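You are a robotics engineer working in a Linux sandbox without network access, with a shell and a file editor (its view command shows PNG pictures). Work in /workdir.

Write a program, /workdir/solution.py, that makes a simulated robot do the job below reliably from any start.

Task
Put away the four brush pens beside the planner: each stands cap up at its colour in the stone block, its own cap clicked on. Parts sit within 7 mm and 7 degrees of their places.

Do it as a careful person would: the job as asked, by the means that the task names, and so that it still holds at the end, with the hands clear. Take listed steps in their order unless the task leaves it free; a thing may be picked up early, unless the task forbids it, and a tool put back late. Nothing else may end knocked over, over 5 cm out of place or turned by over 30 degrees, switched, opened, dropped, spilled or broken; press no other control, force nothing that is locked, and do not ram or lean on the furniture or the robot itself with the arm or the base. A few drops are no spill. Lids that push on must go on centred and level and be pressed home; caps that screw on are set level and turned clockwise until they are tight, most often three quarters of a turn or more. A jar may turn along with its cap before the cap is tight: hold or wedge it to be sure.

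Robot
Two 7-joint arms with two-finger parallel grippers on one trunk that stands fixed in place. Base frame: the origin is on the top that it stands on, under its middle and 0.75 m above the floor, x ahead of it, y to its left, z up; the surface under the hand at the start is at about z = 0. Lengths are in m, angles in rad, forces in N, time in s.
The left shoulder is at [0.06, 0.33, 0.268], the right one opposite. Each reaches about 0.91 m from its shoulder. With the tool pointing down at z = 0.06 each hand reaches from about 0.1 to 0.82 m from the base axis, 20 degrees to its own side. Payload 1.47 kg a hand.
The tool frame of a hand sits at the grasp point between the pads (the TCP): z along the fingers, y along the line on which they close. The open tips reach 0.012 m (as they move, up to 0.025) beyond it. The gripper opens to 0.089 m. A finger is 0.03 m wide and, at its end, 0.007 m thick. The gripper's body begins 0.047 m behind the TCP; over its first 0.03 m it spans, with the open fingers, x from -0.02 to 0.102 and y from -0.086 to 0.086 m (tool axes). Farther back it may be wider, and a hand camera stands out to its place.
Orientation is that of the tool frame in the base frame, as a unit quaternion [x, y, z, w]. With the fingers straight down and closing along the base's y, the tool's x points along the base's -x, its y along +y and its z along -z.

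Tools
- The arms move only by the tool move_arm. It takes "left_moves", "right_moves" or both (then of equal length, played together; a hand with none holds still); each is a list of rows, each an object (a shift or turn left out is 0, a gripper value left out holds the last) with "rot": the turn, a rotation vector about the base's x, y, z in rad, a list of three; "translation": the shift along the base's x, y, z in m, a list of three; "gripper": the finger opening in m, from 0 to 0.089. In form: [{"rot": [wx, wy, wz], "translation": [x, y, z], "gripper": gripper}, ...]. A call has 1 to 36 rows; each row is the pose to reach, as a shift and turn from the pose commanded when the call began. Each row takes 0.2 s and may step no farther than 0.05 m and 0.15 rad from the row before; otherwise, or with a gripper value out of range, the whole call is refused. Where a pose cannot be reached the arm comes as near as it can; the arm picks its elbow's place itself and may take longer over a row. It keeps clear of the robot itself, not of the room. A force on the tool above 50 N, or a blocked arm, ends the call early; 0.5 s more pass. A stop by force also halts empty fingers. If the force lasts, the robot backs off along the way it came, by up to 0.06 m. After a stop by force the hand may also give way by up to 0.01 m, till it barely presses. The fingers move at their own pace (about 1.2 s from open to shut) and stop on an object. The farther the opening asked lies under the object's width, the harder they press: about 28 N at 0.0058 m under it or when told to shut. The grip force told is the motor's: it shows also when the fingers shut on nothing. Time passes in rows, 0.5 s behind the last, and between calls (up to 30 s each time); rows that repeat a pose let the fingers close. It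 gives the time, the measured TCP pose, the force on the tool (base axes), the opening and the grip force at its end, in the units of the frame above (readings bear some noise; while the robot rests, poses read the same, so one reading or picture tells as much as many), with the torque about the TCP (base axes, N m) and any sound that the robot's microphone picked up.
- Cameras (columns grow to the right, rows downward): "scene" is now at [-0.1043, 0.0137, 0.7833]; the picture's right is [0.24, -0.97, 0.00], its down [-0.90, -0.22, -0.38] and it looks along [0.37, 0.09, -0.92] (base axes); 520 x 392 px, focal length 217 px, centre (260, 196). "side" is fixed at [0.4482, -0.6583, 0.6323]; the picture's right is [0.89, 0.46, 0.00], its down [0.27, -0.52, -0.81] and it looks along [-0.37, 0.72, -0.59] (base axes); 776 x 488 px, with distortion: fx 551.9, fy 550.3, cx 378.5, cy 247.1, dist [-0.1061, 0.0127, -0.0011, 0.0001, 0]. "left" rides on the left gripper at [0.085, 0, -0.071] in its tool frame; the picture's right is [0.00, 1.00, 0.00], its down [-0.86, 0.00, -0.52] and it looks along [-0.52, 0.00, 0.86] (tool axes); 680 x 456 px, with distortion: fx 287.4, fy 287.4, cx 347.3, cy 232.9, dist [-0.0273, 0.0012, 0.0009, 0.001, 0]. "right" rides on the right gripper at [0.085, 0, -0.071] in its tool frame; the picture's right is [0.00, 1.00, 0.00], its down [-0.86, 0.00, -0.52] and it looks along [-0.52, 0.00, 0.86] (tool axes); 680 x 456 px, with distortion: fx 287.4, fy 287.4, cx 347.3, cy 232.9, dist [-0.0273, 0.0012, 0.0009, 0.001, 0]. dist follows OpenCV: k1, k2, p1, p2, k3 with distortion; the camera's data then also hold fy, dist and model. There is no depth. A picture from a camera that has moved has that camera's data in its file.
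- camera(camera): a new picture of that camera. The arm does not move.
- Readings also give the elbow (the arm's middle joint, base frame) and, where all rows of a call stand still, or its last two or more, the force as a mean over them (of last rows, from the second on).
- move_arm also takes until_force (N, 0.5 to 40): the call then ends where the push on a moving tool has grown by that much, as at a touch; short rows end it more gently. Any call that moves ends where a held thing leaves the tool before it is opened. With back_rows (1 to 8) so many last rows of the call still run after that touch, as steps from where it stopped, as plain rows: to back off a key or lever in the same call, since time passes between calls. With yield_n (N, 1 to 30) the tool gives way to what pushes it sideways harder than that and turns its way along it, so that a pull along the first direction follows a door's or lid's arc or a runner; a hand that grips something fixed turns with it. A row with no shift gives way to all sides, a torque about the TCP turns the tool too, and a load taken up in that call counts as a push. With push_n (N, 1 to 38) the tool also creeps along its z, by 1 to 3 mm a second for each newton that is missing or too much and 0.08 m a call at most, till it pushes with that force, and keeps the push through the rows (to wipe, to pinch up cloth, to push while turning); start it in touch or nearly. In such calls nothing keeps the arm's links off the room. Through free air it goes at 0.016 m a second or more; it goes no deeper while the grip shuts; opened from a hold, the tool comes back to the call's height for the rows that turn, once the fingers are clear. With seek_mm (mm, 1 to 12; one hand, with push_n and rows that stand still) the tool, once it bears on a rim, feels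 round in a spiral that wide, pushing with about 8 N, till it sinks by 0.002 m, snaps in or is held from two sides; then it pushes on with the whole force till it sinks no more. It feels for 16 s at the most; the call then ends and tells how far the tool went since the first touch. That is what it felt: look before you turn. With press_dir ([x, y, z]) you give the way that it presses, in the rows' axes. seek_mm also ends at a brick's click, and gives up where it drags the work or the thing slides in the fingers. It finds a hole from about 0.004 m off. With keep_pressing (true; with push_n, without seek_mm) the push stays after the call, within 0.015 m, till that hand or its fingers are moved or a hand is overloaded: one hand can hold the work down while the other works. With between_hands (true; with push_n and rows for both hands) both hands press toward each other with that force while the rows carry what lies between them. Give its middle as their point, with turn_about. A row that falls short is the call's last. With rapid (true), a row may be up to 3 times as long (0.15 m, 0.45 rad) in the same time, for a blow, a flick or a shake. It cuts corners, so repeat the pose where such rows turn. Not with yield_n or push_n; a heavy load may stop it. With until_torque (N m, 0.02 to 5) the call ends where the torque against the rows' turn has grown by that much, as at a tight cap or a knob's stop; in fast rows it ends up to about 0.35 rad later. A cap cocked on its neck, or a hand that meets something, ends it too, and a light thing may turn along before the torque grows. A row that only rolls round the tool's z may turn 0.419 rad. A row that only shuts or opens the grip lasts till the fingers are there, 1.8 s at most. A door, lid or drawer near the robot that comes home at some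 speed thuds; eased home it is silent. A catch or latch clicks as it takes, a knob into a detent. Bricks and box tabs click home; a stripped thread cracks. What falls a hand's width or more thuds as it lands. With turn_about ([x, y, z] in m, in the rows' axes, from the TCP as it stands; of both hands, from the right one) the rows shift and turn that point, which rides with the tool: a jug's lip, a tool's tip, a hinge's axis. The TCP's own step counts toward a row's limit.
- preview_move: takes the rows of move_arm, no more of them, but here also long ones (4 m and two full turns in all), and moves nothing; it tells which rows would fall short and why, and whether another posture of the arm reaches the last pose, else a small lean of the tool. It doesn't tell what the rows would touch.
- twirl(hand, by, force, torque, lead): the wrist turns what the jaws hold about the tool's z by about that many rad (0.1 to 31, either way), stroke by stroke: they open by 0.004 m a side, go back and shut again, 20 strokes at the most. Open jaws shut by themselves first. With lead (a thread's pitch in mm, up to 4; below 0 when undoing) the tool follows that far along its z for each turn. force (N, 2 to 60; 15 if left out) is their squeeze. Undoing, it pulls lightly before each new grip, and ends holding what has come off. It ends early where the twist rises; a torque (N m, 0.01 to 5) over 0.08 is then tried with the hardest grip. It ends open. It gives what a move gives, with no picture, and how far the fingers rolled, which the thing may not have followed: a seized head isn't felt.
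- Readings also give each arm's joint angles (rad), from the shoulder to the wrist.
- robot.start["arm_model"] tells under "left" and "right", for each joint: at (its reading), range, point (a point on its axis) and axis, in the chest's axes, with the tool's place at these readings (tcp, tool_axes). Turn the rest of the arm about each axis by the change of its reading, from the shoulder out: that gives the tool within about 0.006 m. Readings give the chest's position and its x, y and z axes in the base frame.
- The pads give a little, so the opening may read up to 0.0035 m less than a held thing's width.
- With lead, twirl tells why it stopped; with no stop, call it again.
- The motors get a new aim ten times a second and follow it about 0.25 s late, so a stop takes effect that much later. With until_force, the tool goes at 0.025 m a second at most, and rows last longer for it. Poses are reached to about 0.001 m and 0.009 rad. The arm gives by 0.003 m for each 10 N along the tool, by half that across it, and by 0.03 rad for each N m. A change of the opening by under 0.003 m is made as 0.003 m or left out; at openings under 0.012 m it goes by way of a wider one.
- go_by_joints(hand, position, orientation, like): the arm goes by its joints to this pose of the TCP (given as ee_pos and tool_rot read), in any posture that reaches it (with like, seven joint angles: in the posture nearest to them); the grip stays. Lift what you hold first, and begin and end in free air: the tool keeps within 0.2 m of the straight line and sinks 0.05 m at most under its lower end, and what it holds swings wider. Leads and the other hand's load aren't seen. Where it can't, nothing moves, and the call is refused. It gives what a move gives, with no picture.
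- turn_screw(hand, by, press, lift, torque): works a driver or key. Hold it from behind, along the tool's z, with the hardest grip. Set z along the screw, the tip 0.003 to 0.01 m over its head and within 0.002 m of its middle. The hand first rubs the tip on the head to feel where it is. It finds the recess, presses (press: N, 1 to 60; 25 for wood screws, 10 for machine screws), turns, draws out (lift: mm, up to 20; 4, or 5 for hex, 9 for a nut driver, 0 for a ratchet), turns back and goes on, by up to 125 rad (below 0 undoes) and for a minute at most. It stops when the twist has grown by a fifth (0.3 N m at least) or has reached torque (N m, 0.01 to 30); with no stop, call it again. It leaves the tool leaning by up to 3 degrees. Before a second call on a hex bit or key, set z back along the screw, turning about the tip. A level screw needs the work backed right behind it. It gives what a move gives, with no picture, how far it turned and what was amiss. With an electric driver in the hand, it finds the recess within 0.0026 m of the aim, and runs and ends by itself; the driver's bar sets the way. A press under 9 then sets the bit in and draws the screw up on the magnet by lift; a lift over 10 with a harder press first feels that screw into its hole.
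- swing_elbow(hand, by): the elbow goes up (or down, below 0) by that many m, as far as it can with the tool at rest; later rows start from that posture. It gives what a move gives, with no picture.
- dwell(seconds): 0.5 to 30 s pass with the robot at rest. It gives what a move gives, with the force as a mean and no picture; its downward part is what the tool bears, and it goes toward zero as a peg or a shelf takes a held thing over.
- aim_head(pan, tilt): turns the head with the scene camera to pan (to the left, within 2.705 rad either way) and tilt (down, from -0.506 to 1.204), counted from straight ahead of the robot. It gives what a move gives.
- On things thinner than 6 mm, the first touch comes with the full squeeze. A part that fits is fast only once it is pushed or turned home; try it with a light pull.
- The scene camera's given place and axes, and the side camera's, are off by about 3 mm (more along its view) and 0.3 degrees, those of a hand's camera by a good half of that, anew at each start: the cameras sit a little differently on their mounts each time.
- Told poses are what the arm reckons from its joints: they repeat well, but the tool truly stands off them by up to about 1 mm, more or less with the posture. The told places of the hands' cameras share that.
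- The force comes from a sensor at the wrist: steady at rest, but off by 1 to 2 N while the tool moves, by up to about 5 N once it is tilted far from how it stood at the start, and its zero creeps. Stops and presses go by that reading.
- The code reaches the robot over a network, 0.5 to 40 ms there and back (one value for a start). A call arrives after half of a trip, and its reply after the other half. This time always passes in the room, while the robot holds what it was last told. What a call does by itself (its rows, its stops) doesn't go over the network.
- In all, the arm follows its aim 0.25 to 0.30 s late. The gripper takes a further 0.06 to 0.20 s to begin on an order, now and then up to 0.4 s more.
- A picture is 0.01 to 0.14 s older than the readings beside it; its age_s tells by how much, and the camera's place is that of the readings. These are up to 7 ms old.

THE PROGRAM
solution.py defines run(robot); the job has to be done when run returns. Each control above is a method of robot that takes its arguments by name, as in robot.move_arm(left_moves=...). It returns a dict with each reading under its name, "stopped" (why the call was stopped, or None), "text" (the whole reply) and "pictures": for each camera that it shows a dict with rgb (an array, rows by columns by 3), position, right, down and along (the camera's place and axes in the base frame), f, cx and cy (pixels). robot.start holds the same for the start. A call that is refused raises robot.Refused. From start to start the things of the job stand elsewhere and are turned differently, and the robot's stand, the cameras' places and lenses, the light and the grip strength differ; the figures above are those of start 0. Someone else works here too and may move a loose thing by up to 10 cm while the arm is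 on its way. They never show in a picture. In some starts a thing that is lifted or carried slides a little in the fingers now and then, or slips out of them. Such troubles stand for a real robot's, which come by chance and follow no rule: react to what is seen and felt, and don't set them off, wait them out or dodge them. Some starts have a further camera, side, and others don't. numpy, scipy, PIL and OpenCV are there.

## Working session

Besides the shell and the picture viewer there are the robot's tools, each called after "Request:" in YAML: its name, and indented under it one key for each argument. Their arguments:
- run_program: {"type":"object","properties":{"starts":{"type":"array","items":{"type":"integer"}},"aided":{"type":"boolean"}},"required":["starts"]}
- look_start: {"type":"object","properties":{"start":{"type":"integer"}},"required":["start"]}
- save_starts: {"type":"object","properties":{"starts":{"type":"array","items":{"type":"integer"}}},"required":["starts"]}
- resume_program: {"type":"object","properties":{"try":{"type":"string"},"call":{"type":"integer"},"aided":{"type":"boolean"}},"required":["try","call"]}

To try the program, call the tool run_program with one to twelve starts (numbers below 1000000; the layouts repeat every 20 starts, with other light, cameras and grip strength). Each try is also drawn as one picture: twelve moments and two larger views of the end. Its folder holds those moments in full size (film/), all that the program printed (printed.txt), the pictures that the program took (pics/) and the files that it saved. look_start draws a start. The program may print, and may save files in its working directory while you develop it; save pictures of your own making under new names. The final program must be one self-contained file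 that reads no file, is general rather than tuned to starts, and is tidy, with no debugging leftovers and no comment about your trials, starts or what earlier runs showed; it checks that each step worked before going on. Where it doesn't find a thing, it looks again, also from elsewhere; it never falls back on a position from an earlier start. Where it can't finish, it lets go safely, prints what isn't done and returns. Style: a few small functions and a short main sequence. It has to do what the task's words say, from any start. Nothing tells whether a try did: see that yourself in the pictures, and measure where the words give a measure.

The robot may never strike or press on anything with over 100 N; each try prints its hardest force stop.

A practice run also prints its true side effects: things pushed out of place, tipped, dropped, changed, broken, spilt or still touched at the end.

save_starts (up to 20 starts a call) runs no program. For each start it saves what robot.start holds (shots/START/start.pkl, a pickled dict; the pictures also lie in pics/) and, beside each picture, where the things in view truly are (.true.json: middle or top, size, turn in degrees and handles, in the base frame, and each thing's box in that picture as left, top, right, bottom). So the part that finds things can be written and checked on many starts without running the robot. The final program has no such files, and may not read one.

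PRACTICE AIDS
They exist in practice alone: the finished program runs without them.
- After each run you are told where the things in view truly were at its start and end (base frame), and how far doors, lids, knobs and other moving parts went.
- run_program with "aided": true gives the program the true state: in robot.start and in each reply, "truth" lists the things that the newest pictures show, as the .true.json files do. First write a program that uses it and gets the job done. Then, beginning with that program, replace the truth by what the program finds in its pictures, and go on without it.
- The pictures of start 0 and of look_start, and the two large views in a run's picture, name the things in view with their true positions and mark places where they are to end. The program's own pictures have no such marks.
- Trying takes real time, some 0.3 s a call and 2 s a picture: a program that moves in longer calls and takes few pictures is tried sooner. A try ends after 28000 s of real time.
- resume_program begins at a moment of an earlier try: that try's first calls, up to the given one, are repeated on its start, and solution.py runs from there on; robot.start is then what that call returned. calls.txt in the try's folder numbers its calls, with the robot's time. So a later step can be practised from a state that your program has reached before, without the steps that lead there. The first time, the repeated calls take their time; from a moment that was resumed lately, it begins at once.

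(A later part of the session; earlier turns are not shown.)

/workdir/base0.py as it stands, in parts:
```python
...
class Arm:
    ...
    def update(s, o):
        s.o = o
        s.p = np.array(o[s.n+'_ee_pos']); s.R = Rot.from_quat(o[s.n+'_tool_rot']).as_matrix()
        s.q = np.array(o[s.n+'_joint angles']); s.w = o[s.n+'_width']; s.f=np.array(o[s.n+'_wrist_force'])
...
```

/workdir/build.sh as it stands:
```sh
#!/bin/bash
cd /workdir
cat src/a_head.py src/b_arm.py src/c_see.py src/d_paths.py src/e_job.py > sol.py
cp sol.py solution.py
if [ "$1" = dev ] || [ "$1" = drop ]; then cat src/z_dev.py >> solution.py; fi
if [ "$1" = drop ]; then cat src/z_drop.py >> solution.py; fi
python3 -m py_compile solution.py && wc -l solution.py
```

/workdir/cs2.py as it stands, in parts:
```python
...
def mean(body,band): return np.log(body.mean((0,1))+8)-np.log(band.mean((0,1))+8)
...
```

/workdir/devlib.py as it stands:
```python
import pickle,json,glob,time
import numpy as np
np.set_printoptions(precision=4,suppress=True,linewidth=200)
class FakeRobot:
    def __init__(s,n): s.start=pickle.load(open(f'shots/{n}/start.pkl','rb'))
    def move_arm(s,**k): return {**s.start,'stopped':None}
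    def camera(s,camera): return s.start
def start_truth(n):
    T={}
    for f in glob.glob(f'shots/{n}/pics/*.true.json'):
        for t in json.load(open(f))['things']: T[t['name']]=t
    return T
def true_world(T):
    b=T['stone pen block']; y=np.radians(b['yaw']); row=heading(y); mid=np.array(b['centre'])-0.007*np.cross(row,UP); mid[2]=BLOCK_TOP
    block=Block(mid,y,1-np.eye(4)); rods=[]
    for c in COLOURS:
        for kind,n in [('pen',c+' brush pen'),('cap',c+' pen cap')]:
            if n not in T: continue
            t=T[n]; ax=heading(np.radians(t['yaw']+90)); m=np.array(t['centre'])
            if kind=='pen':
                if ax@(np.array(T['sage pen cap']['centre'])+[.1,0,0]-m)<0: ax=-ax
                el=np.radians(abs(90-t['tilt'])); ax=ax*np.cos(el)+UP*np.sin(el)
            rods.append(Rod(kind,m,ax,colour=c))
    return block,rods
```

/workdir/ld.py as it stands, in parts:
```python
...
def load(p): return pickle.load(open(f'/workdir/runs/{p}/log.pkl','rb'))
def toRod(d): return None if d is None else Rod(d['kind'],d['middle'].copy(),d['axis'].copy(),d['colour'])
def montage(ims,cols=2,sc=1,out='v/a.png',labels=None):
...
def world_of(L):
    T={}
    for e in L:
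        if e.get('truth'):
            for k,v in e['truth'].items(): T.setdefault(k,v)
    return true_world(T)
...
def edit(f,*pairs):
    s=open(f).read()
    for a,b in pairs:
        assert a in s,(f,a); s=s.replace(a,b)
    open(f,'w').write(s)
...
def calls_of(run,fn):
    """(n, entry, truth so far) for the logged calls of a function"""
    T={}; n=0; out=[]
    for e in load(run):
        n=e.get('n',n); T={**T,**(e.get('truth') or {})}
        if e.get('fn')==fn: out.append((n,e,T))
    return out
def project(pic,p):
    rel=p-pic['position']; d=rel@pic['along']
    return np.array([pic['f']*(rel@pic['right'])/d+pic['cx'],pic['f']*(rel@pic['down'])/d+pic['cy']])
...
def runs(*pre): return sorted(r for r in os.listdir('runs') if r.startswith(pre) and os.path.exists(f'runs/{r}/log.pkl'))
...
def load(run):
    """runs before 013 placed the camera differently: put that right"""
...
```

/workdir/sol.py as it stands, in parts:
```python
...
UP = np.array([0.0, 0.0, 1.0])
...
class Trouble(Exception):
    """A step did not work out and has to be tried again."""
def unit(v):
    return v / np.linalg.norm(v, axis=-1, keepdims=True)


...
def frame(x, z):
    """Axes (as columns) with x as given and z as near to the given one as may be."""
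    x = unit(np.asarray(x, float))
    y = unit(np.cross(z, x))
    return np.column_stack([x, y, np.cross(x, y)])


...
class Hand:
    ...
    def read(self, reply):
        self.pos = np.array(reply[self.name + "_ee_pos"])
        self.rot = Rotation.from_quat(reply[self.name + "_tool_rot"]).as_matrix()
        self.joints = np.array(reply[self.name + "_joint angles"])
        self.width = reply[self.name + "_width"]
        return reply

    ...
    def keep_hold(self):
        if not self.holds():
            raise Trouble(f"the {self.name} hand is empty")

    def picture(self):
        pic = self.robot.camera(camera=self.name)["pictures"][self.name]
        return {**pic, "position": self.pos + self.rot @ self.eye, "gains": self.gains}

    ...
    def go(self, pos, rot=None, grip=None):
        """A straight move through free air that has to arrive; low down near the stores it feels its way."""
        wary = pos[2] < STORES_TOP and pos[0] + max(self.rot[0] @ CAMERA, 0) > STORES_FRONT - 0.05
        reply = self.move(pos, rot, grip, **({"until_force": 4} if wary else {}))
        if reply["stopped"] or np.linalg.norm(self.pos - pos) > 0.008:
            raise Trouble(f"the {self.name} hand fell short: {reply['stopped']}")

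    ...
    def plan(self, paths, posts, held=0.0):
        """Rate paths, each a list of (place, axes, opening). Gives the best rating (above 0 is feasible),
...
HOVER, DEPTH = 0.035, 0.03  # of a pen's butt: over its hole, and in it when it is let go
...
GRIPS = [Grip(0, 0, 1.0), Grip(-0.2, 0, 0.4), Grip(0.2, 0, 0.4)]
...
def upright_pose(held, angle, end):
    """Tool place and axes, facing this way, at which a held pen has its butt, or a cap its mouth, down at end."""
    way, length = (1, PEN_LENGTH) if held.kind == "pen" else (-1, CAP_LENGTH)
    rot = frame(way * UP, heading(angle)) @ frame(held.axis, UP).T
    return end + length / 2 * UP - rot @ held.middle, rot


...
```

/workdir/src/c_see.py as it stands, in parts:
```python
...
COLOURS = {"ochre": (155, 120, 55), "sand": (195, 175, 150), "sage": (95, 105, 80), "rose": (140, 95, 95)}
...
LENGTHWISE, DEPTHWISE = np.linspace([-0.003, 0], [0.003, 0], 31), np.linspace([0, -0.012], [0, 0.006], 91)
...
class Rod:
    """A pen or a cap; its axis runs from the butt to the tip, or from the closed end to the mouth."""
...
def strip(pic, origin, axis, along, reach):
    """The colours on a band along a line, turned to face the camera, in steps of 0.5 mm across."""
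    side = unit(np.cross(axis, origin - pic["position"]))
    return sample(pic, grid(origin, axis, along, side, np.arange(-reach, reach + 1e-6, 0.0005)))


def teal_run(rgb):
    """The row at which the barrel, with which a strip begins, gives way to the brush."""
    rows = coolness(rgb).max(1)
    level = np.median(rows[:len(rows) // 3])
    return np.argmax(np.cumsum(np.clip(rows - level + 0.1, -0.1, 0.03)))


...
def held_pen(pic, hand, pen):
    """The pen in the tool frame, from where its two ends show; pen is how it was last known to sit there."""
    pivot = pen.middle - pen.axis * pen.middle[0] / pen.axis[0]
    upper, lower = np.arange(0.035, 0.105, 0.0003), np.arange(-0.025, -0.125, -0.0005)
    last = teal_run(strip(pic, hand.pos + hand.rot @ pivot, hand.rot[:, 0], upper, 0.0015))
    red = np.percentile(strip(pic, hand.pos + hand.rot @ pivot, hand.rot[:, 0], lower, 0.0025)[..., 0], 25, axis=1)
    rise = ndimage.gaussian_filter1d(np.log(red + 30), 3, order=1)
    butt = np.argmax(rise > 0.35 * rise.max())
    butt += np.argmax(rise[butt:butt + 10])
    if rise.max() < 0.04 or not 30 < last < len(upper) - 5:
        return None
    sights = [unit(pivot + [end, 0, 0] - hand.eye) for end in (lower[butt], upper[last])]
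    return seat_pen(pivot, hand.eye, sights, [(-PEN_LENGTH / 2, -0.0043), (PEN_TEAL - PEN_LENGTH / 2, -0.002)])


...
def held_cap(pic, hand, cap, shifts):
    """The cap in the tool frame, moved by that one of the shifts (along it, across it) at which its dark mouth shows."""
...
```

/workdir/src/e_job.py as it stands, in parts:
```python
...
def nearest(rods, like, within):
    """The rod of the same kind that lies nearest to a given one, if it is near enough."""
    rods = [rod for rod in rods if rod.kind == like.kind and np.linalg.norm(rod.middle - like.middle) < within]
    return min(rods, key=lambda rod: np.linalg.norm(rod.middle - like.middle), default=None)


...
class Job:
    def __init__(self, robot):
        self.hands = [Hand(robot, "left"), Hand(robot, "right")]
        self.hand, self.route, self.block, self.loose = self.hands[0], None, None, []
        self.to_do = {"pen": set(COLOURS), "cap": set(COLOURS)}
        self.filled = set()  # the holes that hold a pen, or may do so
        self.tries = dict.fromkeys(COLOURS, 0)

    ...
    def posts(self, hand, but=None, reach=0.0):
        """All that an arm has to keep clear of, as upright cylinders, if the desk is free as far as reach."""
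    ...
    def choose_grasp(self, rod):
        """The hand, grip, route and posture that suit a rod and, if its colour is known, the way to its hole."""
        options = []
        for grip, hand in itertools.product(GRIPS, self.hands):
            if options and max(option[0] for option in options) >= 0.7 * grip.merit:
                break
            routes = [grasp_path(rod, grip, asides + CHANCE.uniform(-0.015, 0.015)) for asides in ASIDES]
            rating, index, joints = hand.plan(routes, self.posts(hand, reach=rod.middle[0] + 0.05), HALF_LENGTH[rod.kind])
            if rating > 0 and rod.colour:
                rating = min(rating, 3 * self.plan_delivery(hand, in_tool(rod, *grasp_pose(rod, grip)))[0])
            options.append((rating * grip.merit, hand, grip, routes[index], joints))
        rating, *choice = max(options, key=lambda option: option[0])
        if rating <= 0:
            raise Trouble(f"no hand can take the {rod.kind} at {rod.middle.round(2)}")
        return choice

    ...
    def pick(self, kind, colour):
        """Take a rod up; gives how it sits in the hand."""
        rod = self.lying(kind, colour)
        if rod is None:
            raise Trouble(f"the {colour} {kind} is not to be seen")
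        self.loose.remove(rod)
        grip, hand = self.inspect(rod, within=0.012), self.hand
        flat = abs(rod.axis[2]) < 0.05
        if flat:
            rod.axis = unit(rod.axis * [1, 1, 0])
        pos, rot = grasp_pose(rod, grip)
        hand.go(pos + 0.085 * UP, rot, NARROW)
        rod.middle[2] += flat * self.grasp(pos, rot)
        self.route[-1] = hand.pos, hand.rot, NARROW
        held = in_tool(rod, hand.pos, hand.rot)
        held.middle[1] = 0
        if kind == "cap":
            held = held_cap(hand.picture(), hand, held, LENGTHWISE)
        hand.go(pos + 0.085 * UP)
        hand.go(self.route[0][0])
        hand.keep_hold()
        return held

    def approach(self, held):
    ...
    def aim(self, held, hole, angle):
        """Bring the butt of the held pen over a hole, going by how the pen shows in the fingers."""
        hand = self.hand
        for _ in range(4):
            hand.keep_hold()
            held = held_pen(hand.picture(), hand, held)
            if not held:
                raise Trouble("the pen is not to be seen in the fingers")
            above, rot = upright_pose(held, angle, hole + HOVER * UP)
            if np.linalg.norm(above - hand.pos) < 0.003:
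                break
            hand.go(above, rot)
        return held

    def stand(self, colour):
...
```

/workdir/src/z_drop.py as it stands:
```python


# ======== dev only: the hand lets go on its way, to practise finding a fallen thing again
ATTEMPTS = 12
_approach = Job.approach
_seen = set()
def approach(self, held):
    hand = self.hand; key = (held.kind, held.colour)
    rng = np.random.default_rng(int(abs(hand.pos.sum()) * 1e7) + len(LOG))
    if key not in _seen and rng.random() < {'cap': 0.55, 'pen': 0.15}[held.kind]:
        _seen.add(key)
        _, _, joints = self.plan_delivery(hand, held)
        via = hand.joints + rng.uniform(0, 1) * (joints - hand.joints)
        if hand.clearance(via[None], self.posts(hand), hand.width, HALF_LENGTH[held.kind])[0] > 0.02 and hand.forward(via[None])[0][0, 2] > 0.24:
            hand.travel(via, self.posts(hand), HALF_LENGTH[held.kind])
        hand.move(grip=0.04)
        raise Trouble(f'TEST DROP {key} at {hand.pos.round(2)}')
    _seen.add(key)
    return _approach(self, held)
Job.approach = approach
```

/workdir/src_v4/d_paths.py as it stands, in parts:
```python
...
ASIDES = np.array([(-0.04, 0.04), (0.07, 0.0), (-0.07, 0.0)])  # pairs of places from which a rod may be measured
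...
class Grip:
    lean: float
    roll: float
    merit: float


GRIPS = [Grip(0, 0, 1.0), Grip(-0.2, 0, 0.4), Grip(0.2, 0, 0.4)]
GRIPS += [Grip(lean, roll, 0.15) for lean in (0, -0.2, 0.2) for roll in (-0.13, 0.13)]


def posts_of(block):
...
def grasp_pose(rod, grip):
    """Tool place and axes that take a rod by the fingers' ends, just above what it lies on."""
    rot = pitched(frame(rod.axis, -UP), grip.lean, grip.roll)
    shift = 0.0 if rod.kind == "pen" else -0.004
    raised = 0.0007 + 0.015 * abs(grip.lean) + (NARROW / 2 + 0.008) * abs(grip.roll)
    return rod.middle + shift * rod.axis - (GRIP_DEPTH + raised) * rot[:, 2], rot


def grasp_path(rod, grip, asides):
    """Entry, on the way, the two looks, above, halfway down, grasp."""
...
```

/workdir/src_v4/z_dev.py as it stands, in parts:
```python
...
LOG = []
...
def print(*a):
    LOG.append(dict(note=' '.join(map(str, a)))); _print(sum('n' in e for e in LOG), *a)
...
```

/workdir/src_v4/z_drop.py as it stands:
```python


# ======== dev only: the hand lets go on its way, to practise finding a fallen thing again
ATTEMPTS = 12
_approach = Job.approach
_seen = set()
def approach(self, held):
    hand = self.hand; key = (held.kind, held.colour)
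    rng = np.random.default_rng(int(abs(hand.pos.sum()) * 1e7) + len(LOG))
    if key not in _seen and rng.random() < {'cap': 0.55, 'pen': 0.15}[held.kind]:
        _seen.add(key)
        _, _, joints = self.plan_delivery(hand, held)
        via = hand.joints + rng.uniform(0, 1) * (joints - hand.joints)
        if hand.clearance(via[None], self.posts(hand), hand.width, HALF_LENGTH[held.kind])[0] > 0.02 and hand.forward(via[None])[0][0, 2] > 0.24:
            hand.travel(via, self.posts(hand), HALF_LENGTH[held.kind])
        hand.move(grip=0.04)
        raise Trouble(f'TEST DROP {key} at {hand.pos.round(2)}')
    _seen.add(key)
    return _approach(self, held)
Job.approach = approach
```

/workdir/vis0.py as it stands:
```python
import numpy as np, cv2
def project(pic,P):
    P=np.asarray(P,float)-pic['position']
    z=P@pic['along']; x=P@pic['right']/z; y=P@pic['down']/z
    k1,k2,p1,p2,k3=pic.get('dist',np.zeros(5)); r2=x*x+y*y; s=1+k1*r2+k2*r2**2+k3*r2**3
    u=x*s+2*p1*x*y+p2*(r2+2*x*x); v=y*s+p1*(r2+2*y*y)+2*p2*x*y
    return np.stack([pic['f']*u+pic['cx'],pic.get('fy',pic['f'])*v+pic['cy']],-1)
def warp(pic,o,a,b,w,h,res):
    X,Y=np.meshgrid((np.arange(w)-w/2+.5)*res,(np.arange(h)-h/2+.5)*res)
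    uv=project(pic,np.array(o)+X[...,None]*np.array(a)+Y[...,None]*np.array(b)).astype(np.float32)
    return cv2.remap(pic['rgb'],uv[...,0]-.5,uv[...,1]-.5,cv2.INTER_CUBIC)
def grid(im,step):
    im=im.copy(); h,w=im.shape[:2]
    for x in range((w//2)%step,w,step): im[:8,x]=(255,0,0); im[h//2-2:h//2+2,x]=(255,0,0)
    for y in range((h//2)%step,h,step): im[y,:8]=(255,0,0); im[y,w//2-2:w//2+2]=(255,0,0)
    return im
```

View /workdir/v/a.png

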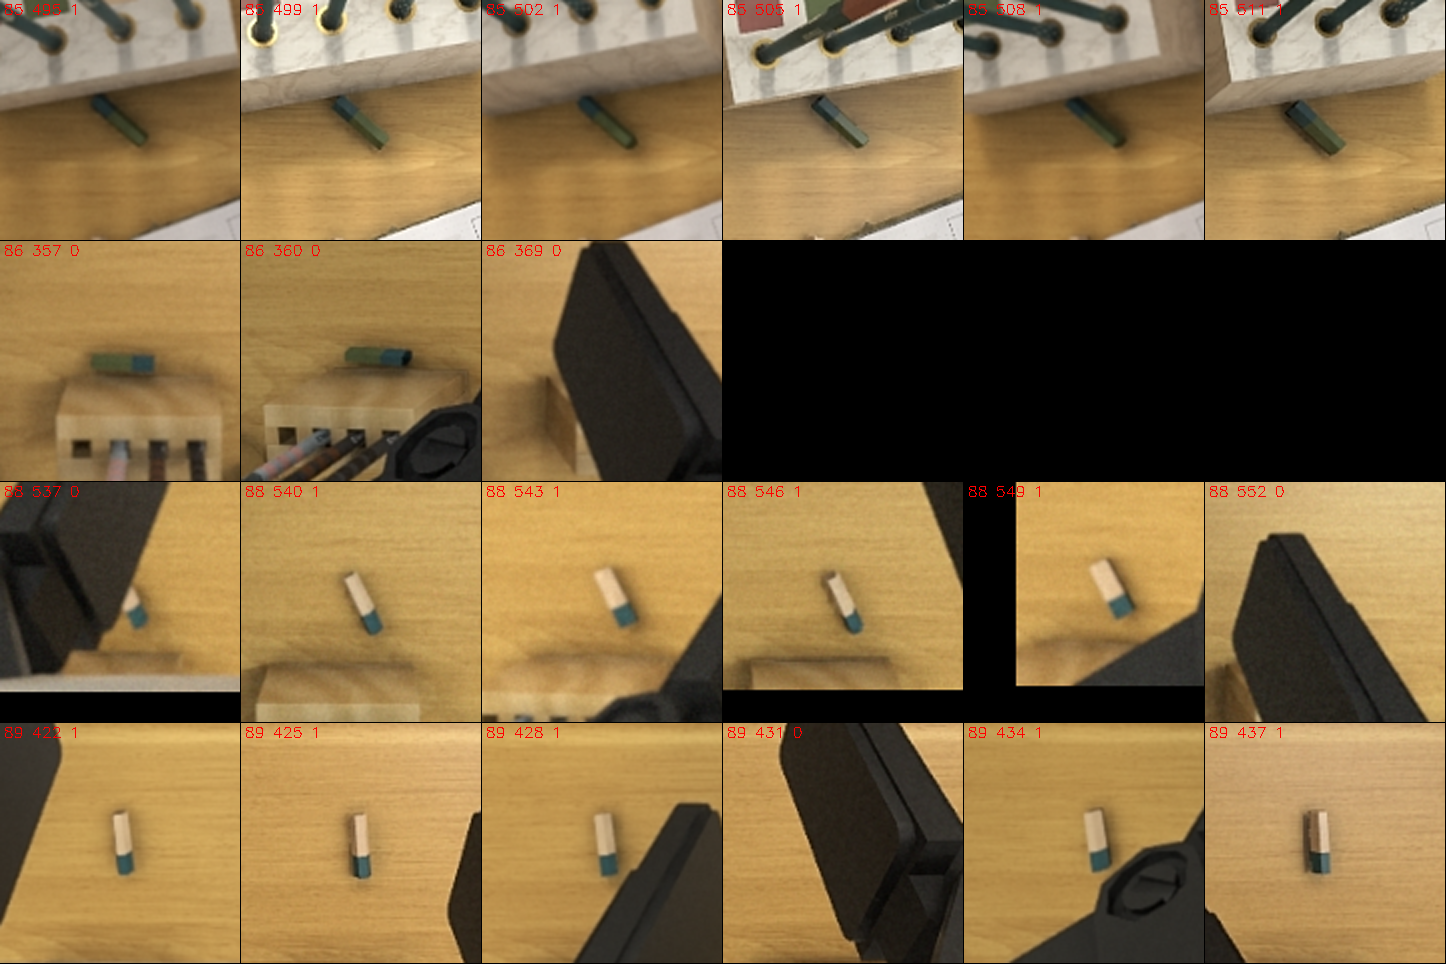

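```bash
cd /workdir; s(){ python3 show.py 022_start$1 $2 $3 | cut -c1-150 | grep -v "in_tool 4.0\|block err"; echo; }; s 84 141 155 | grep -v "inspect'\]"; s 83 305 311; s 83 362 366; s 85 166 186 | grep -v "inspect'\]"; s 85 385 389; s 86 218 222
```

```text
   rods [('pen', '281 -154')]
   rods [('pen', '280 -151'), ('cap', '349 -8')]
   stereo_line ['281.4 -154.1 6.0', '330.0 -944.0 0.4']
   stereo_rod 281.4 -154.1 6.0 | 0.330 -0.944 0.000
145 mo l ['pick'] 280.6 -149.2 114.4 w 34.0 F -0.3 -0.2 0.4  
146 mo l ['grasp'] 279.7 -150.1 49.1 w 22.0 F -0.4 0.1 -0.1   [rop tool -8.5 -1.1 43.3 tilt 90]
147 mo l ['grasp'] 279.7 -149.7 27.7 w 22.0 F -0.5 0.2 0.5 STOP 17 (left hand): the force on the tool changed  [rop tool -3.8 -1.0 22.4 tilt 90]
148 mo l ['grasp'] 279.7 -149.7 27.7 w 22.0 F -0.6 0.0 0.3   [rop tool -3.8 -1.0 22.4 tilt 90]
149 mo l ['grasp'] 279.7 -149.7 27.7 w 10.4 F -0.5 0.0 0.1   [rop tool -3.2 0.2 22.5 tilt 90]
   in_tool 0.1 -0.1 23.0 | 0.980 0.005 0.200
150 mo l ['pick'] 279.5 -149.6 115.1 w 10.4 F -0.3 -0.2 -0.2   [rop tool -3.8 -0.3 21.8 tilt 90]
151 mo l ['pick'] 324.8 -102.3 279.5 w 10.4 F -0.6 -0.3 -0.2   [rop tool -3.7 0.1 22.2 tilt 90]
152 go l ['travel'] 304.9 -139.2 252.3 w 10.4 F -0.2 0.6 0.1   [rop tool -3.8 -0.4 22.0 tilt 57]
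153 pic l ['approach']
154 mo l ['approach'] 256.1 -269.5 216.0 w 10.4 F 0.0 -0.2 -0.1   [rop tool -3.5 -0.4 22.0 tilt 0]
155 pic l ['aim']
   held_pen None
NOTE Trying again: the pen is not to be seen in the fingers.

305 mo l ['stand'] 235.5 -87.1 175.3 w 20.0 F 0.8 3.2 -0.9  
306 mo l ['stand'] 305.0 -79.8 252.1 w 20.0 F 0.8 1.5 -0.4  
307 go l ['travel'] 370.8 25.8 279.8 w 20.0 F 0.1 0.8 -0.4  
308 mo l ['inspect'] 404.6 15.4 123.7 w 88.8 F 0.5 0.6 -0.1  
309 pic l ['inspect']
310 mo l ['inspect'] 337.4 60.6 123.6 w 88.8 F 1.0 0.7 -0.1  
311 pic l ['inspect']
   rods [('cap', '364 38')]
   rods [('cap', '359 45')]
   stereo_rod 359.1 35.5 35.1 | -0.877 -0.481 0.000
NOTE Trying again: the cap is not where it was.

362 go l ['travel'] 371.1 25.3 279.7 w 88.8 F 0.4 0.5 0.0  
363 mo l ['inspect'] 403.5 -14.6 128.4 w 88.8 F 0.4 0.3 0.3  
364 pic l ['inspect']
365 mo l ['inspect'] 365.2 43.7 128.3 w 88.8 F 0.6 0.2 0.3  
366 pic l ['inspect']
   rods [('cap', '363 38')]
   rods [('cap', '360 42')]
   stereo_rod 358.3 34.9 37.5 | -0.872 -0.489 0.000
NOTE Trying again: the cap is not where it was.

166 go l ['travel'] 375.3 -56.1 280.2 w 19.9 F 0.0 -0.1 -0.1  
   rods [('pen', '420 -57'), ('cap', '375 -94')]
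   rods [('pen', '419 -64'), ('cap', '374 -95')]
   stereo_rod 375.4 -94.3 7.0 | 1.000 -0.022 0.000
171 mo l ['pick'] 371.3 -94.1 112.7 w 22.1 F -0.1 -0.1 0.3  
172 mo l ['grasp'] 370.9 -93.6 48.0 w 22.1 F 0.1 -0.1 0.1   [sac tool 5.1 0.1 42.0 tilt 91]
173 mo l ['grasp'] 372.2 -94.6 40.1 w 22.1 F 0.1 -0.2 0.6 STOP 8 (left hand): the force on the tool changed   [sac tool 3.7 -0.8 34.1 tilt 91]
174 mo l ['grasp'] 371.7 -93.9 60.0 w 22.1 F 0.1 -0.2 0.2  
175 mo l ['grasp'] 371.1 -94.7 47.8 w 17.9 F -0.2 0.0 0.1   [sac tool 4.9 -0.6 41.8 tilt 91]
176 mo l ['grasp'] 371.6 -94.5 39.6 w 17.9 F 0.1 -0.1 1.3 STOP 8 (left hand): the force on the tool changed   [sac tool 4.4 -0.4 33.6 tilt 91]
177 mo l ['grasp'] 371.1 -93.7 59.5 w 17.9 F 0.0 0.0 0.1  
178 mo l ['grasp'] 371.5 -96.6 47.7 w 17.9 F 0.0 -0.1 0.3   [sac tool 4.5 -2.8 41.7 tilt 91]
179 mo l ['grasp'] 371.8 -97.0 31.5 w 17.9 F -0.1 -0.3 1.2 STOP 14 (left hand): the force on the tool changed  [sac tool 4.1 -3.2 25.5 tilt 91]
180 mo l ['grasp'] 371.6 -96.0 31.7 w 17.9 F -0.1 -0.9 0.6   [sac tool 4.3 -2.2 25.7 tilt 91]
181 mo l ['grasp'] 372.1 -96.8 35.1 w 6.7 F -1.1 0.7 6.6   [sac tool 3.8 -0.1 29.1 tilt 90]
182 mo l ['grasp'] 371.8 -97.0 35.0 w 21.6 F -0.9 -1.4 0.0   [sac tool 4.1 -0.3 29.0 tilt 91]
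183 mo l ['grasp'] 371.2 -96.6 51.6 w 22.1 F 0.1 0.0 -0.2  
184 mo l ['grasp'] 371.9 -92.1 48.3 w 17.9 F 0.0 -0.4 0.0   [sac tool 4.0 4.8 42.3 tilt 91]
185 mo l ['grasp'] 372.0 -92.4 40.2 w 17.9 F -0.2 -0.3 1.5 STOP 8 (left hand): the force on the tool changed   [sac tool 4.0 4.6 34.2 tilt 91]
186 mo l ['grasp'] 371.6 -92.3 59.9 w 17.9 F 0.1 -0.4 0.1  
NOTE Trying again: the fingers get no hold.

385 go l ['travel'] 300.9 62.6 279.5 w 88.8 F -0.3 -0.5 0.4  
386 mo l ['inspect'] 325.0 131.6 111.9 w 88.8 F -0.4 -0.3 0.1  
387 pic l ['inspect']
388 mo l ['inspect'] 258.9 107.9 110.5 w 88.8 F -0.6 -0.4 0.0  
389 pic l ['inspect']
   rods [('pen', '257 81')]
   rods [('pen', '263 61'), ('cap', '209 144')]
NOTE Trying again: the pen is not where it was.

218 go l ['travel'] 359.8 59.5 279.3 w 21.8 F 0.1 0.0 0.2  
219 mo l ['inspect'] 394.5 71.0 121.9 w 88.5 F 0.1 -0.3 0.6  
220 pic l ['inspect']
221 mo l ['inspect'] 325.8 112.8 121.0 w 88.5 F 0.0 -0.6 0.4  
222 pic l ['inspect']
   rods [('cap', '209 140'), ('cap', '357 70')]
   rods [('cap', '357 70')]
NOTE Trying again: the cap is not where it was.
```

```bash
cd /workdir; cat > t3.py <<'EOF'
exec(open('ld.py').read())
ims=[];lab=[]
for n,e,T in calls_of('022_start83','find_rods'):
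    if n in (311,366,404) or (404<n<460 and e['args'][2]<0.5):
        c=np.array(T['sage pen cap']['centre']); pic=e['args'][0]; u,v=project(pic,c).astype(int)
        im=np.pad(pic['rgb'],((80,80),(80,80),(0,0)))[v:v+160,u:u+160].copy()
        for x in e['result']:
            for s,col in ((0,(255,0,0)),(0.01525,(0,255,0))):
                p=project(pic,x['middle']+s*x['axis'])-[u-80,v-80]; cv2.circle(im,tuple(int(k) for k in p),1,col,-1)
        ims.append(im); lab.append(f'{n}'); print(n,c,[(x['middle'].round(4)) for x in e['result']])
montage(ims[:10],cols=5,sc=1.8,labels=lab)
EOF
python3 t3.py
```

```text
311 [0.363 0.038 0.018] [array([0.3643, 0.0385, 0.0179])]
311 [0.363 0.038 0.018] [array([0.3593, 0.0449, 0.0179])]
366 [0.363 0.038 0.018] [array([0.363 , 0.0376, 0.0224])]
366 [0.363 0.038 0.018] [array([0.3604, 0.0419, 0.0224])]
404 [0.363 0.038 0.018] [array([0.3524, 0.041 , 0.0397])]
404 [0.363 0.038 0.018] [array([0.3593, 0.0306, 0.0397])]
414 [0.363 0.038 0.018] [array([0.3666, 0.0441, 0.0055])]
414 [0.363 0.038 0.018] [array([0.3596, 0.0557, 0.0055])]
420 [0.363 0.038 0.018] [array([0.3572, 0.0355, 0.0384])]
420 [0.363 0.038 0.018] [array([0.3547, 0.0395, 0.0384])]
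438 [0.363 0.038 0.018] [array([0.368 , 0.0404, 0.0055])]
438 [0.363 0.038 0.018] [array([0.3738, 0.0304, 0.0055])]
444 [0.363 0.038 0.018] [array([0.3617, 0.0371, 0.0251])]
444 [0.363 0.038 0.018] [array([0.3603, 0.0406, 0.0251])]
450 [0.363 0.038 0.018] [array([0.3567, 0.0363, 0.0375])]
450 [0.363 0.038 0.018] [array([0.3588, 0.0339, 0.0375]), array([0.3611, 0.028 , 0.0375])]
```

View /workdir/v/a.png

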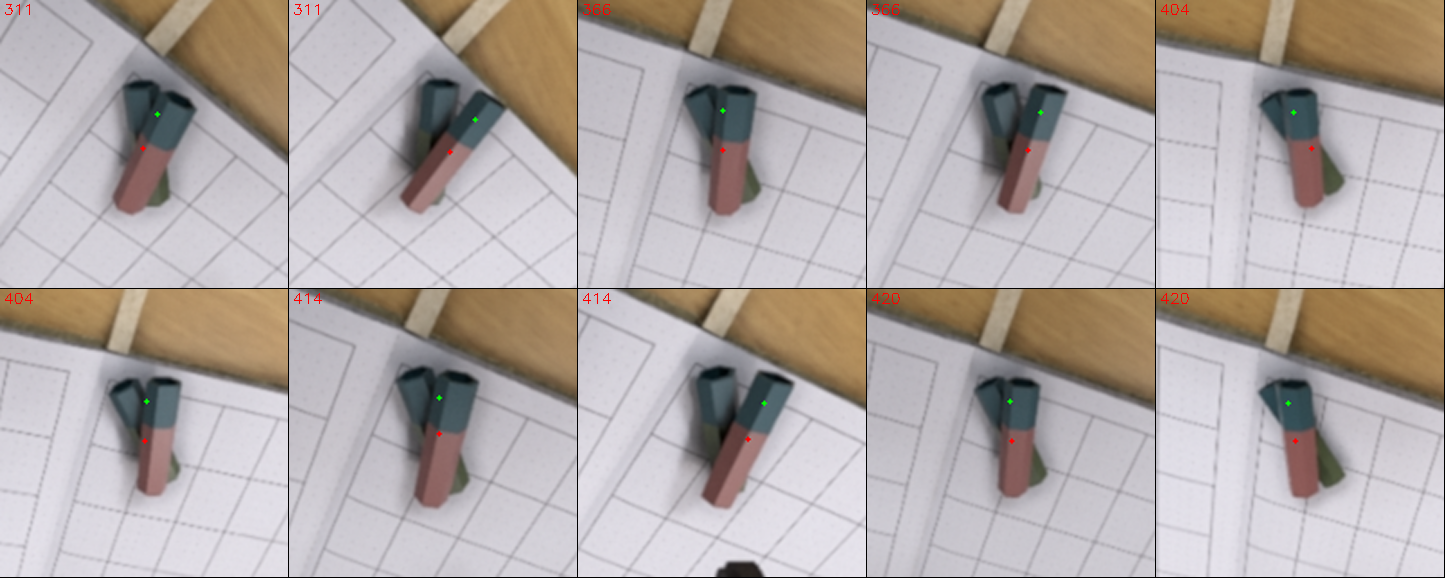

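```bash
cd /workdir; cat > ed.py <<'EOF'
exec(open('ld.py').read())
edit('src/c_see.py',('''    upper, lower = np.arange(0.035, 0.105, 0.0003), np.arange(-0.025, -0.125, -0.0005)
    last = teal_run(strip(pic, hand.pos + hand.rot @ pivot, hand.rot[:, 0], upper, 0.0015))
    red = np.percentile(strip(pic, hand.pos + hand.rot @ pivot, hand.rot[:, 0], lower, 0.0025)[..., 0], 25, axis=1)
''','''    line = hand.pos + hand.rot @ pivot, hand.rot @ pen.axis
    upper, lower = np.arange(0.035, 0.105, 0.0003), np.arange(-0.025, -0.125, -0.0005)
    last = teal_run(strip(pic, *line, upper, 0.0015))
    red = np.percentile(strip(pic, *line, lower, 0.0025)[..., 0], 25, axis=1)
'''),("unit(pivot + [end, 0, 0] - hand.eye)","unit(pivot + end * pen.axis - hand.eye)"))
edit('src/d_paths.py',("    merit: float\n","    merit: float\n    way: int = 1  # -1: the camera at the butt or closed end, which is only good for laying the rod elsewhere\n"),
 ("for roll in (-0.13, 0.13)]\n","for roll in (-0.13, 0.13)]\nGRIPS += [Grip(lean, 0, 0.03, way=-1) for lean in (0, -0.15, -0.3)]\n"),
 ("frame(rod.axis, -UP), grip.lean","frame(grip.way * rod.axis, -UP), grip.lean"),
 ('shift = 0.0 if rod.kind == "pen" else -0.004','shift = 0.0 if rod.kind == "pen" else -0.004 if grip.way > 0 else -0.011'))
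edit('src/e_job.py',("if rating > 0 and rod.colour:","if rating > 0 and rod.colour and grip.way > 0:"),
 ("        self.tries = dict","        self.cleared = []  # the pens as they lay: free places\n        self.tries = dict"),
 ('''        if kind == "cap":
            held = held_cap(hand.picture(), hand, held, LENGTHWISE)
        hand.go(pos + 0.085 * UP)
        hand.go(self.route[0][0])
        hand.keep_hold()
        return held
''','''        if kind == "cap" and grip.way > 0:
            held = held_cap(hand.picture(), hand, held, LENGTHWISE)
        hand.go(pos + 0.085 * UP)
        hand.go(self.route[0][0])
        hand.keep_hold()
        if grip.way < 0:
            self.route = self.better_place(rod, grip) or self.route
            raise Trouble(f"the {colour} {kind} has to be laid down the other way round")
        self.cleared += [rod] * (flat and kind == "pen")
        return held

    def better_place(self, rod, grip):
        """The route to a free place from which the held rod, once laid there, can be taken the right way round."""
        for place, way in itertools.product(self.cleared, (1, -1)):
            laid = Rod(rod.kind, place.middle, way * place.axis, colour=rod.colour)
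            route = grasp_path(laid, grip, ASIDES[0])
            if (not nearest(self.loose, laid, 0.04) and self.hand.plan([route], self.posts(self.hand))[0] > 0.1
                    and self.choose_grasp(laid)[1].way > 0):
                return route
'''))
EOF
python3 ed.py; cat > t4.py <<'EOF'
exec(open('ld.py').read())
import types
bad=0;D=[]
for r in runs('019','020','021','022'):
    for n,e,T in calls_of(r,'held_pen'):
        pic,h,pen=e['args']; hand=types.SimpleNamespace(pos=h['pos'],rot=h['rot'],eye=(pic['position']-h['pos'])@h['rot'])
        new=held_pen(pic,hand,toRod(pen)); old=e['result']
        if new is None or old is None: print(r,n,'old',old and old['middle'].round(4),'new',new and (new.middle.round(4),new.axis.round(3)),pen['axis'].round(2)); continue
        d=(new.middle-0.09*new.axis)-(old['middle']-0.09*old['axis']); D.append(d*1e3)
        if np.linalg.norm(d)>0.002: print(r,n,(d*1e3).round(1),pen['axis'].round(2))
print(len(D),np.mean(D,0).round(2),np.std(D,0).round(2))
EOF
python3 t4.py
cat > t5.py <<'EOF'
exec(open('ld.py').read())
for r,n in (('022_start85',85),('022_start88',88),('022_start89',89)):
    L=load(r); T={}
    for e in L: T.update(e.get('truth') or {})
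    job=Job(FakeRobot(n%20)); blk,rods=world_of(L); job.block=blk; job.filled=set(COLOURS); job.cleared=[x for x in rods if x.kind=='pen']
    _,now=true_world(T); rod=[x for x in now if x.kind=='cap' and x.middle[2]<0.02][0]
    try:
        t=time.time(); hand,grip,route,j=job.choose_grasp(rod); job.hand=hand; print(r,rod.middle,rod.axis.round(2),hand.name,grip,round(time.time()-t)); p=job.better_place(rod,grip); print('  ',p and p[-1][0].round(3),round(time.time()-t))
    except Trouble as e: print(r,e)
EOF
python3 t5.py
```

```text
020_start69 229 old [-0.0025 -0.      0.0243] new None [ 0.98  0.01 -0.2 ]
022_start84 155 old None new (array([-0.0038, -0.    ,  0.0222]), array([0.98 , 0.   , 0.197])) [0.98 0.01 0.2 ]
022_start84 196 old None new (array([-0.0011, -0.    ,  0.0254]), array([0.979, 0.   , 0.205])) [ 0.98 -0.01  0.2 ]
319 [ 0.    0.   -0.01] [0.1  0.   0.11]
022_start85 no hand can take the cap at [ 0.27 -0.08  0.01]
022_start88 [ 0.598 -0.183  0.006] [-0.9  -0.44  0.  ] right Grip(lean=-0.2, roll=0, merit=0.4, way=1) 1
   [0.288 0.274 0.028] 2
022_start89 [ 0.543 -0.088  0.006] [1.   0.09 0.  ] left Grip(lean=-0.15, roll=0, merit=0.03, way=-1) 2
   [0.298 0.372 0.028] 2
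```

```bash
cd /workdir; cat > t4.py <<'EOF'
exec(open('ld.py').read())
import types
ims=[]
for r in runs('017','018','019','020','021','022'):
  for n,e,T in calls_of(r,'held_pen'):
    pic,h,pen=e['args']; pen=toRod(pen)
    if abs(pen.axis[2])<0.1: continue
    hand=types.SimpleNamespace(pos=h['pos'],rot=h['rot'],eye=(pic['position']-h['pos'])@h['rot'])
    pivot = pen.middle - pen.axis * pen.middle[0] / pen.axis[0]; line = hand.pos + hand.rot @ pivot, hand.rot @ pen.axis
    upper, lower = np.arange(0.035, 0.105, 0.0003), np.arange(-0.025, -0.125, -0.0005)
    last = teal_run(strip(pic, *line, upper, 0.0015)); red = np.percentile(strip(pic, *line, lower, 0.0025)[..., 0], 25, axis=1)
    rise = ndimage.gaussian_filter1d(np.log(red + 30), 3, order=1); new=held_pen(pic,hand,pen)
    print(r[4:],n,pen.axis[2].round(2),upper[last].round(3),rise.max().round(3),lower[rise.argmax()].round(3),new and (new.middle*1e3).round(1),new and new.axis[2].round(2))
    if r=='020_start69' or len(ims)<3: ims.append(pic['rgb'][:,280:420])
montage(ims,cols=6,sc=1.3)
EOF
python3 t4.py
cat > t5.py <<'EOF'
exec(open('ld.py').read())
for r,n,c in (('022_start85',85,(0.266,-0.085)),('022_start88',88,(0.598,-0.183)),('022_start89',89,(0.543,-0.088))):
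    L=load(r)
    job=Job(FakeRobot(n%20)); blk,rods=world_of(L); job.block=blk; job.filled=set(COLOURS); job.cleared=[x for x in rods if x.kind=='pen']
    rod=[toRod(x) for _,e,_ in calls_of(r,'find_rods') for x in e['result'] if np.linalg.norm(x['middle'][:2]-c)<0.01][-1]; rod.colour='sand'
    for filled in (set(COLOURS),set()):
      job.filled=filled
      try:
        t=time.time(); hand,grip,route,j=job.choose_grasp(rod); job.hand=hand; print(r,rod.middle,rod.axis.round(2),hand.name,grip,round(time.time()-t)); p=job.better_place(rod,grip); print('  ',p and p[-1][0].round(3),round(time.time()-t))
      except Trouble as e: print(r,e,rod.axis.round(2))
EOF
python3 t5.py
```

```text
start20 72 -0.2 0.073 0.088 -0.123 [-4.   0.  23.7] -0.14
start20 74 -0.14 0.072 0.092 -0.09 [-2.5  0.1 23.6] -0.2
start40 72 -0.2 0.074 0.108 -0.12 [-3.2 -0.  24.6] -0.15
start40 74 -0.14 0.073 0.1 -0.084 [-0.9  0.6 24.3] -0.22
start29 234 -0.2 0.075 0.009 -0.039 None None
start29 236 -0.12 0.073 0.085 -0.084 [-1.   0.8 23.2] -0.2
start49 233 -0.2 0.074 0.017 -0.123 None None
start49 235 -0.13 0.073 0.074 -0.088 [-1.6  0.1 23.5] -0.2
start60 73 -0.2 0.075 0.106 -0.122 [ 0.6 -0.  23.4] -0.24
start60 75 -0.24 0.076 0.066 -0.102 [ 0.6 -0.  23.4] -0.24
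start69 229 -0.2 0.076 0.011 -0.038 None None
start69 231 -0.12 0.074 0.072 -0.084 [-0.2 -0.  24.1] -0.2
start80 76 -0.2 0.075 0.12 -0.121 [-2.2 -0.  24.5] -0.13
start80 78 -0.13 0.074 0.122 -0.086 [-0.5 -0.  24.3] -0.2
start84 155 0.2 0.073 0.052 -0.1 [-3.8 -0.  22.2] 0.2
start84 196 0.2 0.076 0.079 -0.098 [-1.1 -0.  25.4] 0.21
022_start85 [ 0.2656 -0.0852  0.0055] [-0.66 -0.75  0.  ] right Grip(lean=-0.3, roll=0, merit=0.03, way=-1) 3
   [0.269 0.275 0.029] 4
022_start85 [ 0.2656 -0.0852  0.0055] [-0.66 -0.75  0.  ] left Grip(lean=0.2, roll=0, merit=0.4, way=1) 5
   [0.296 0.274 0.028] 5
022_start88 [ 0.5982 -0.1828  0.0055] [0.91 0.41 0.  ] left Grip(lean=-0.3, roll=0, merit=0.03, way=-1) 2
   [0.305 0.273 0.029] 3
022_start88 [ 0.5982 -0.1828  0.0055] [0.91 0.41 0.  ] left Grip(lean=-0.3, roll=0, merit=0.03, way=-1) 2
   [0.305 0.273 0.029] 2
022_start89 [ 0.5499 -0.0872  0.0055] [1.   0.05 0.  ] left Grip(lean=-0.15, roll=0, merit=0.03, way=-1) 2
   [0.298 0.372 0.028] 2
022_start89 [ 0.5499 -0.0872  0.0055] [1.   0.05 0.  ] left Grip(lean=-0.15, roll=0, merit=0.03, way=-1) 2
   [0.298 0.372 0.028] 3
```

View /workdir/v/a.png

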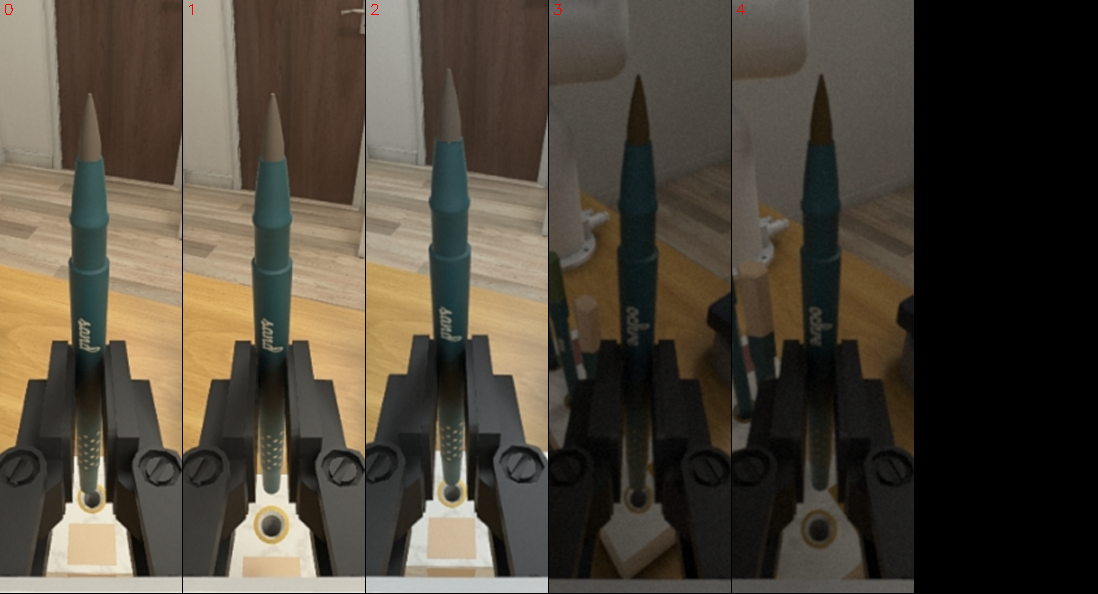

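```bash
cd /workdir; cat > ed.py <<'EOF'
exec(open('ld.py').read())
edit('src/e_job.py',('''            held = held_pen(hand.picture(), hand, held)
            if not held:
                raise Trouble("the pen is not to be seen in the fingers")
            above, rot = upright_pose(held, angle, hole + HOVER * UP)
            if np.linalg.norm(above - hand.pos) < 0.003:
                break
            hand.go(above, rot)
        return held
''','''            seen = held_pen(hand.picture(), hand, held)
            held = seen or held
            above, rot = upright_pose(held, angle, hole + HOVER * UP)
            if seen and np.linalg.norm(above - hand.pos) < 0.003:
                break
            hand.go(above, rot)
        if not seen:
            raise Trouble("the pen is not to be seen in the fingers")
        return held
'''))
EOF
python3 ed.py
cat > t6.py <<'EOF'
exec(open('ld.py').read())
import collections
C=collections.Counter(); N=0
for r in runs('020','021','022'):
    for n,e,T in calls_of(r,'find_rods'):
        if e['args'][2]<0.5: continue
        N+=1; true=np.array([v['centre'] for k,v in T.items() if 'block' not in k])
        for x in e['result']:
            d=np.linalg.norm(true[:,:2]-x['middle'][:2],axis=1); low=true[:,2]<0.07
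            if not (low.any() and d[low].min()<0.035): C[(x['kind'],*(np.round(x['middle'][:2]/0.1)/10).tolist())]+=1
            if x['middle'][0]>0.5 and not (low.any() and d[low].min()<0.035): print(r,n,x['middle'].round(3))
print(N,sorted(C.items(),key=lambda k:-k[1]))
EOF
python3 t6.py | tail -12 | cut -c1-900
```

```text
411 [(('cap', 0.2, -0.2), 77), (('cap', 0.2, -0.1), 46), (('cap', 0.1, -0.1), 34), (('cap', 0.2, -0.0), 34), (('cap', 0.1, -0.2), 20), (('cap', 0.1, -0.0), 8), (('cap', 0.1, 0.1), 7), (('cap', 0.2, 0.1), 4), (('cap', 0.1, -0.3), 3), (('pen', 0.1, -0.3), 2), (('pen', 0.2, -0.2), 2), (('pen', 0.1, -0.2), 2), (('pen', 0.2, -0.1), 2), (('cap', 0.1, 0.2), 2), (('cap', 0.2, -0.5), 1), (('cap', 0.4, -0.1), 1), (('pen', 0.2, 0.1), 1), (('cap', 0.2, 0.2), 1)]
```

```bash
cd /workdir; cat >> src/z_drop.py <<'EOF'
_pick = Job.pick
_turned = set()
def pick(self, kind, colour):
    rng = np.random.default_rng(int(abs(self.hand.pos.sum()) * 1e7) + len(LOG)); every = GRIPS[:]
    if self.cleared and not _turned and rng.random() < 0.25:
        _turned.add(kind); k = rng.integers(1, 4); GRIPS[:] = [every[-k]]; print('TEST reversed', kind, colour, every[-k].lean)
    try: return _pick(self, kind, colour)
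    finally: GRIPS[:] = every
Job.pick = pick
EOF
./build.sh drop
```

```text
1164 solution.py
```

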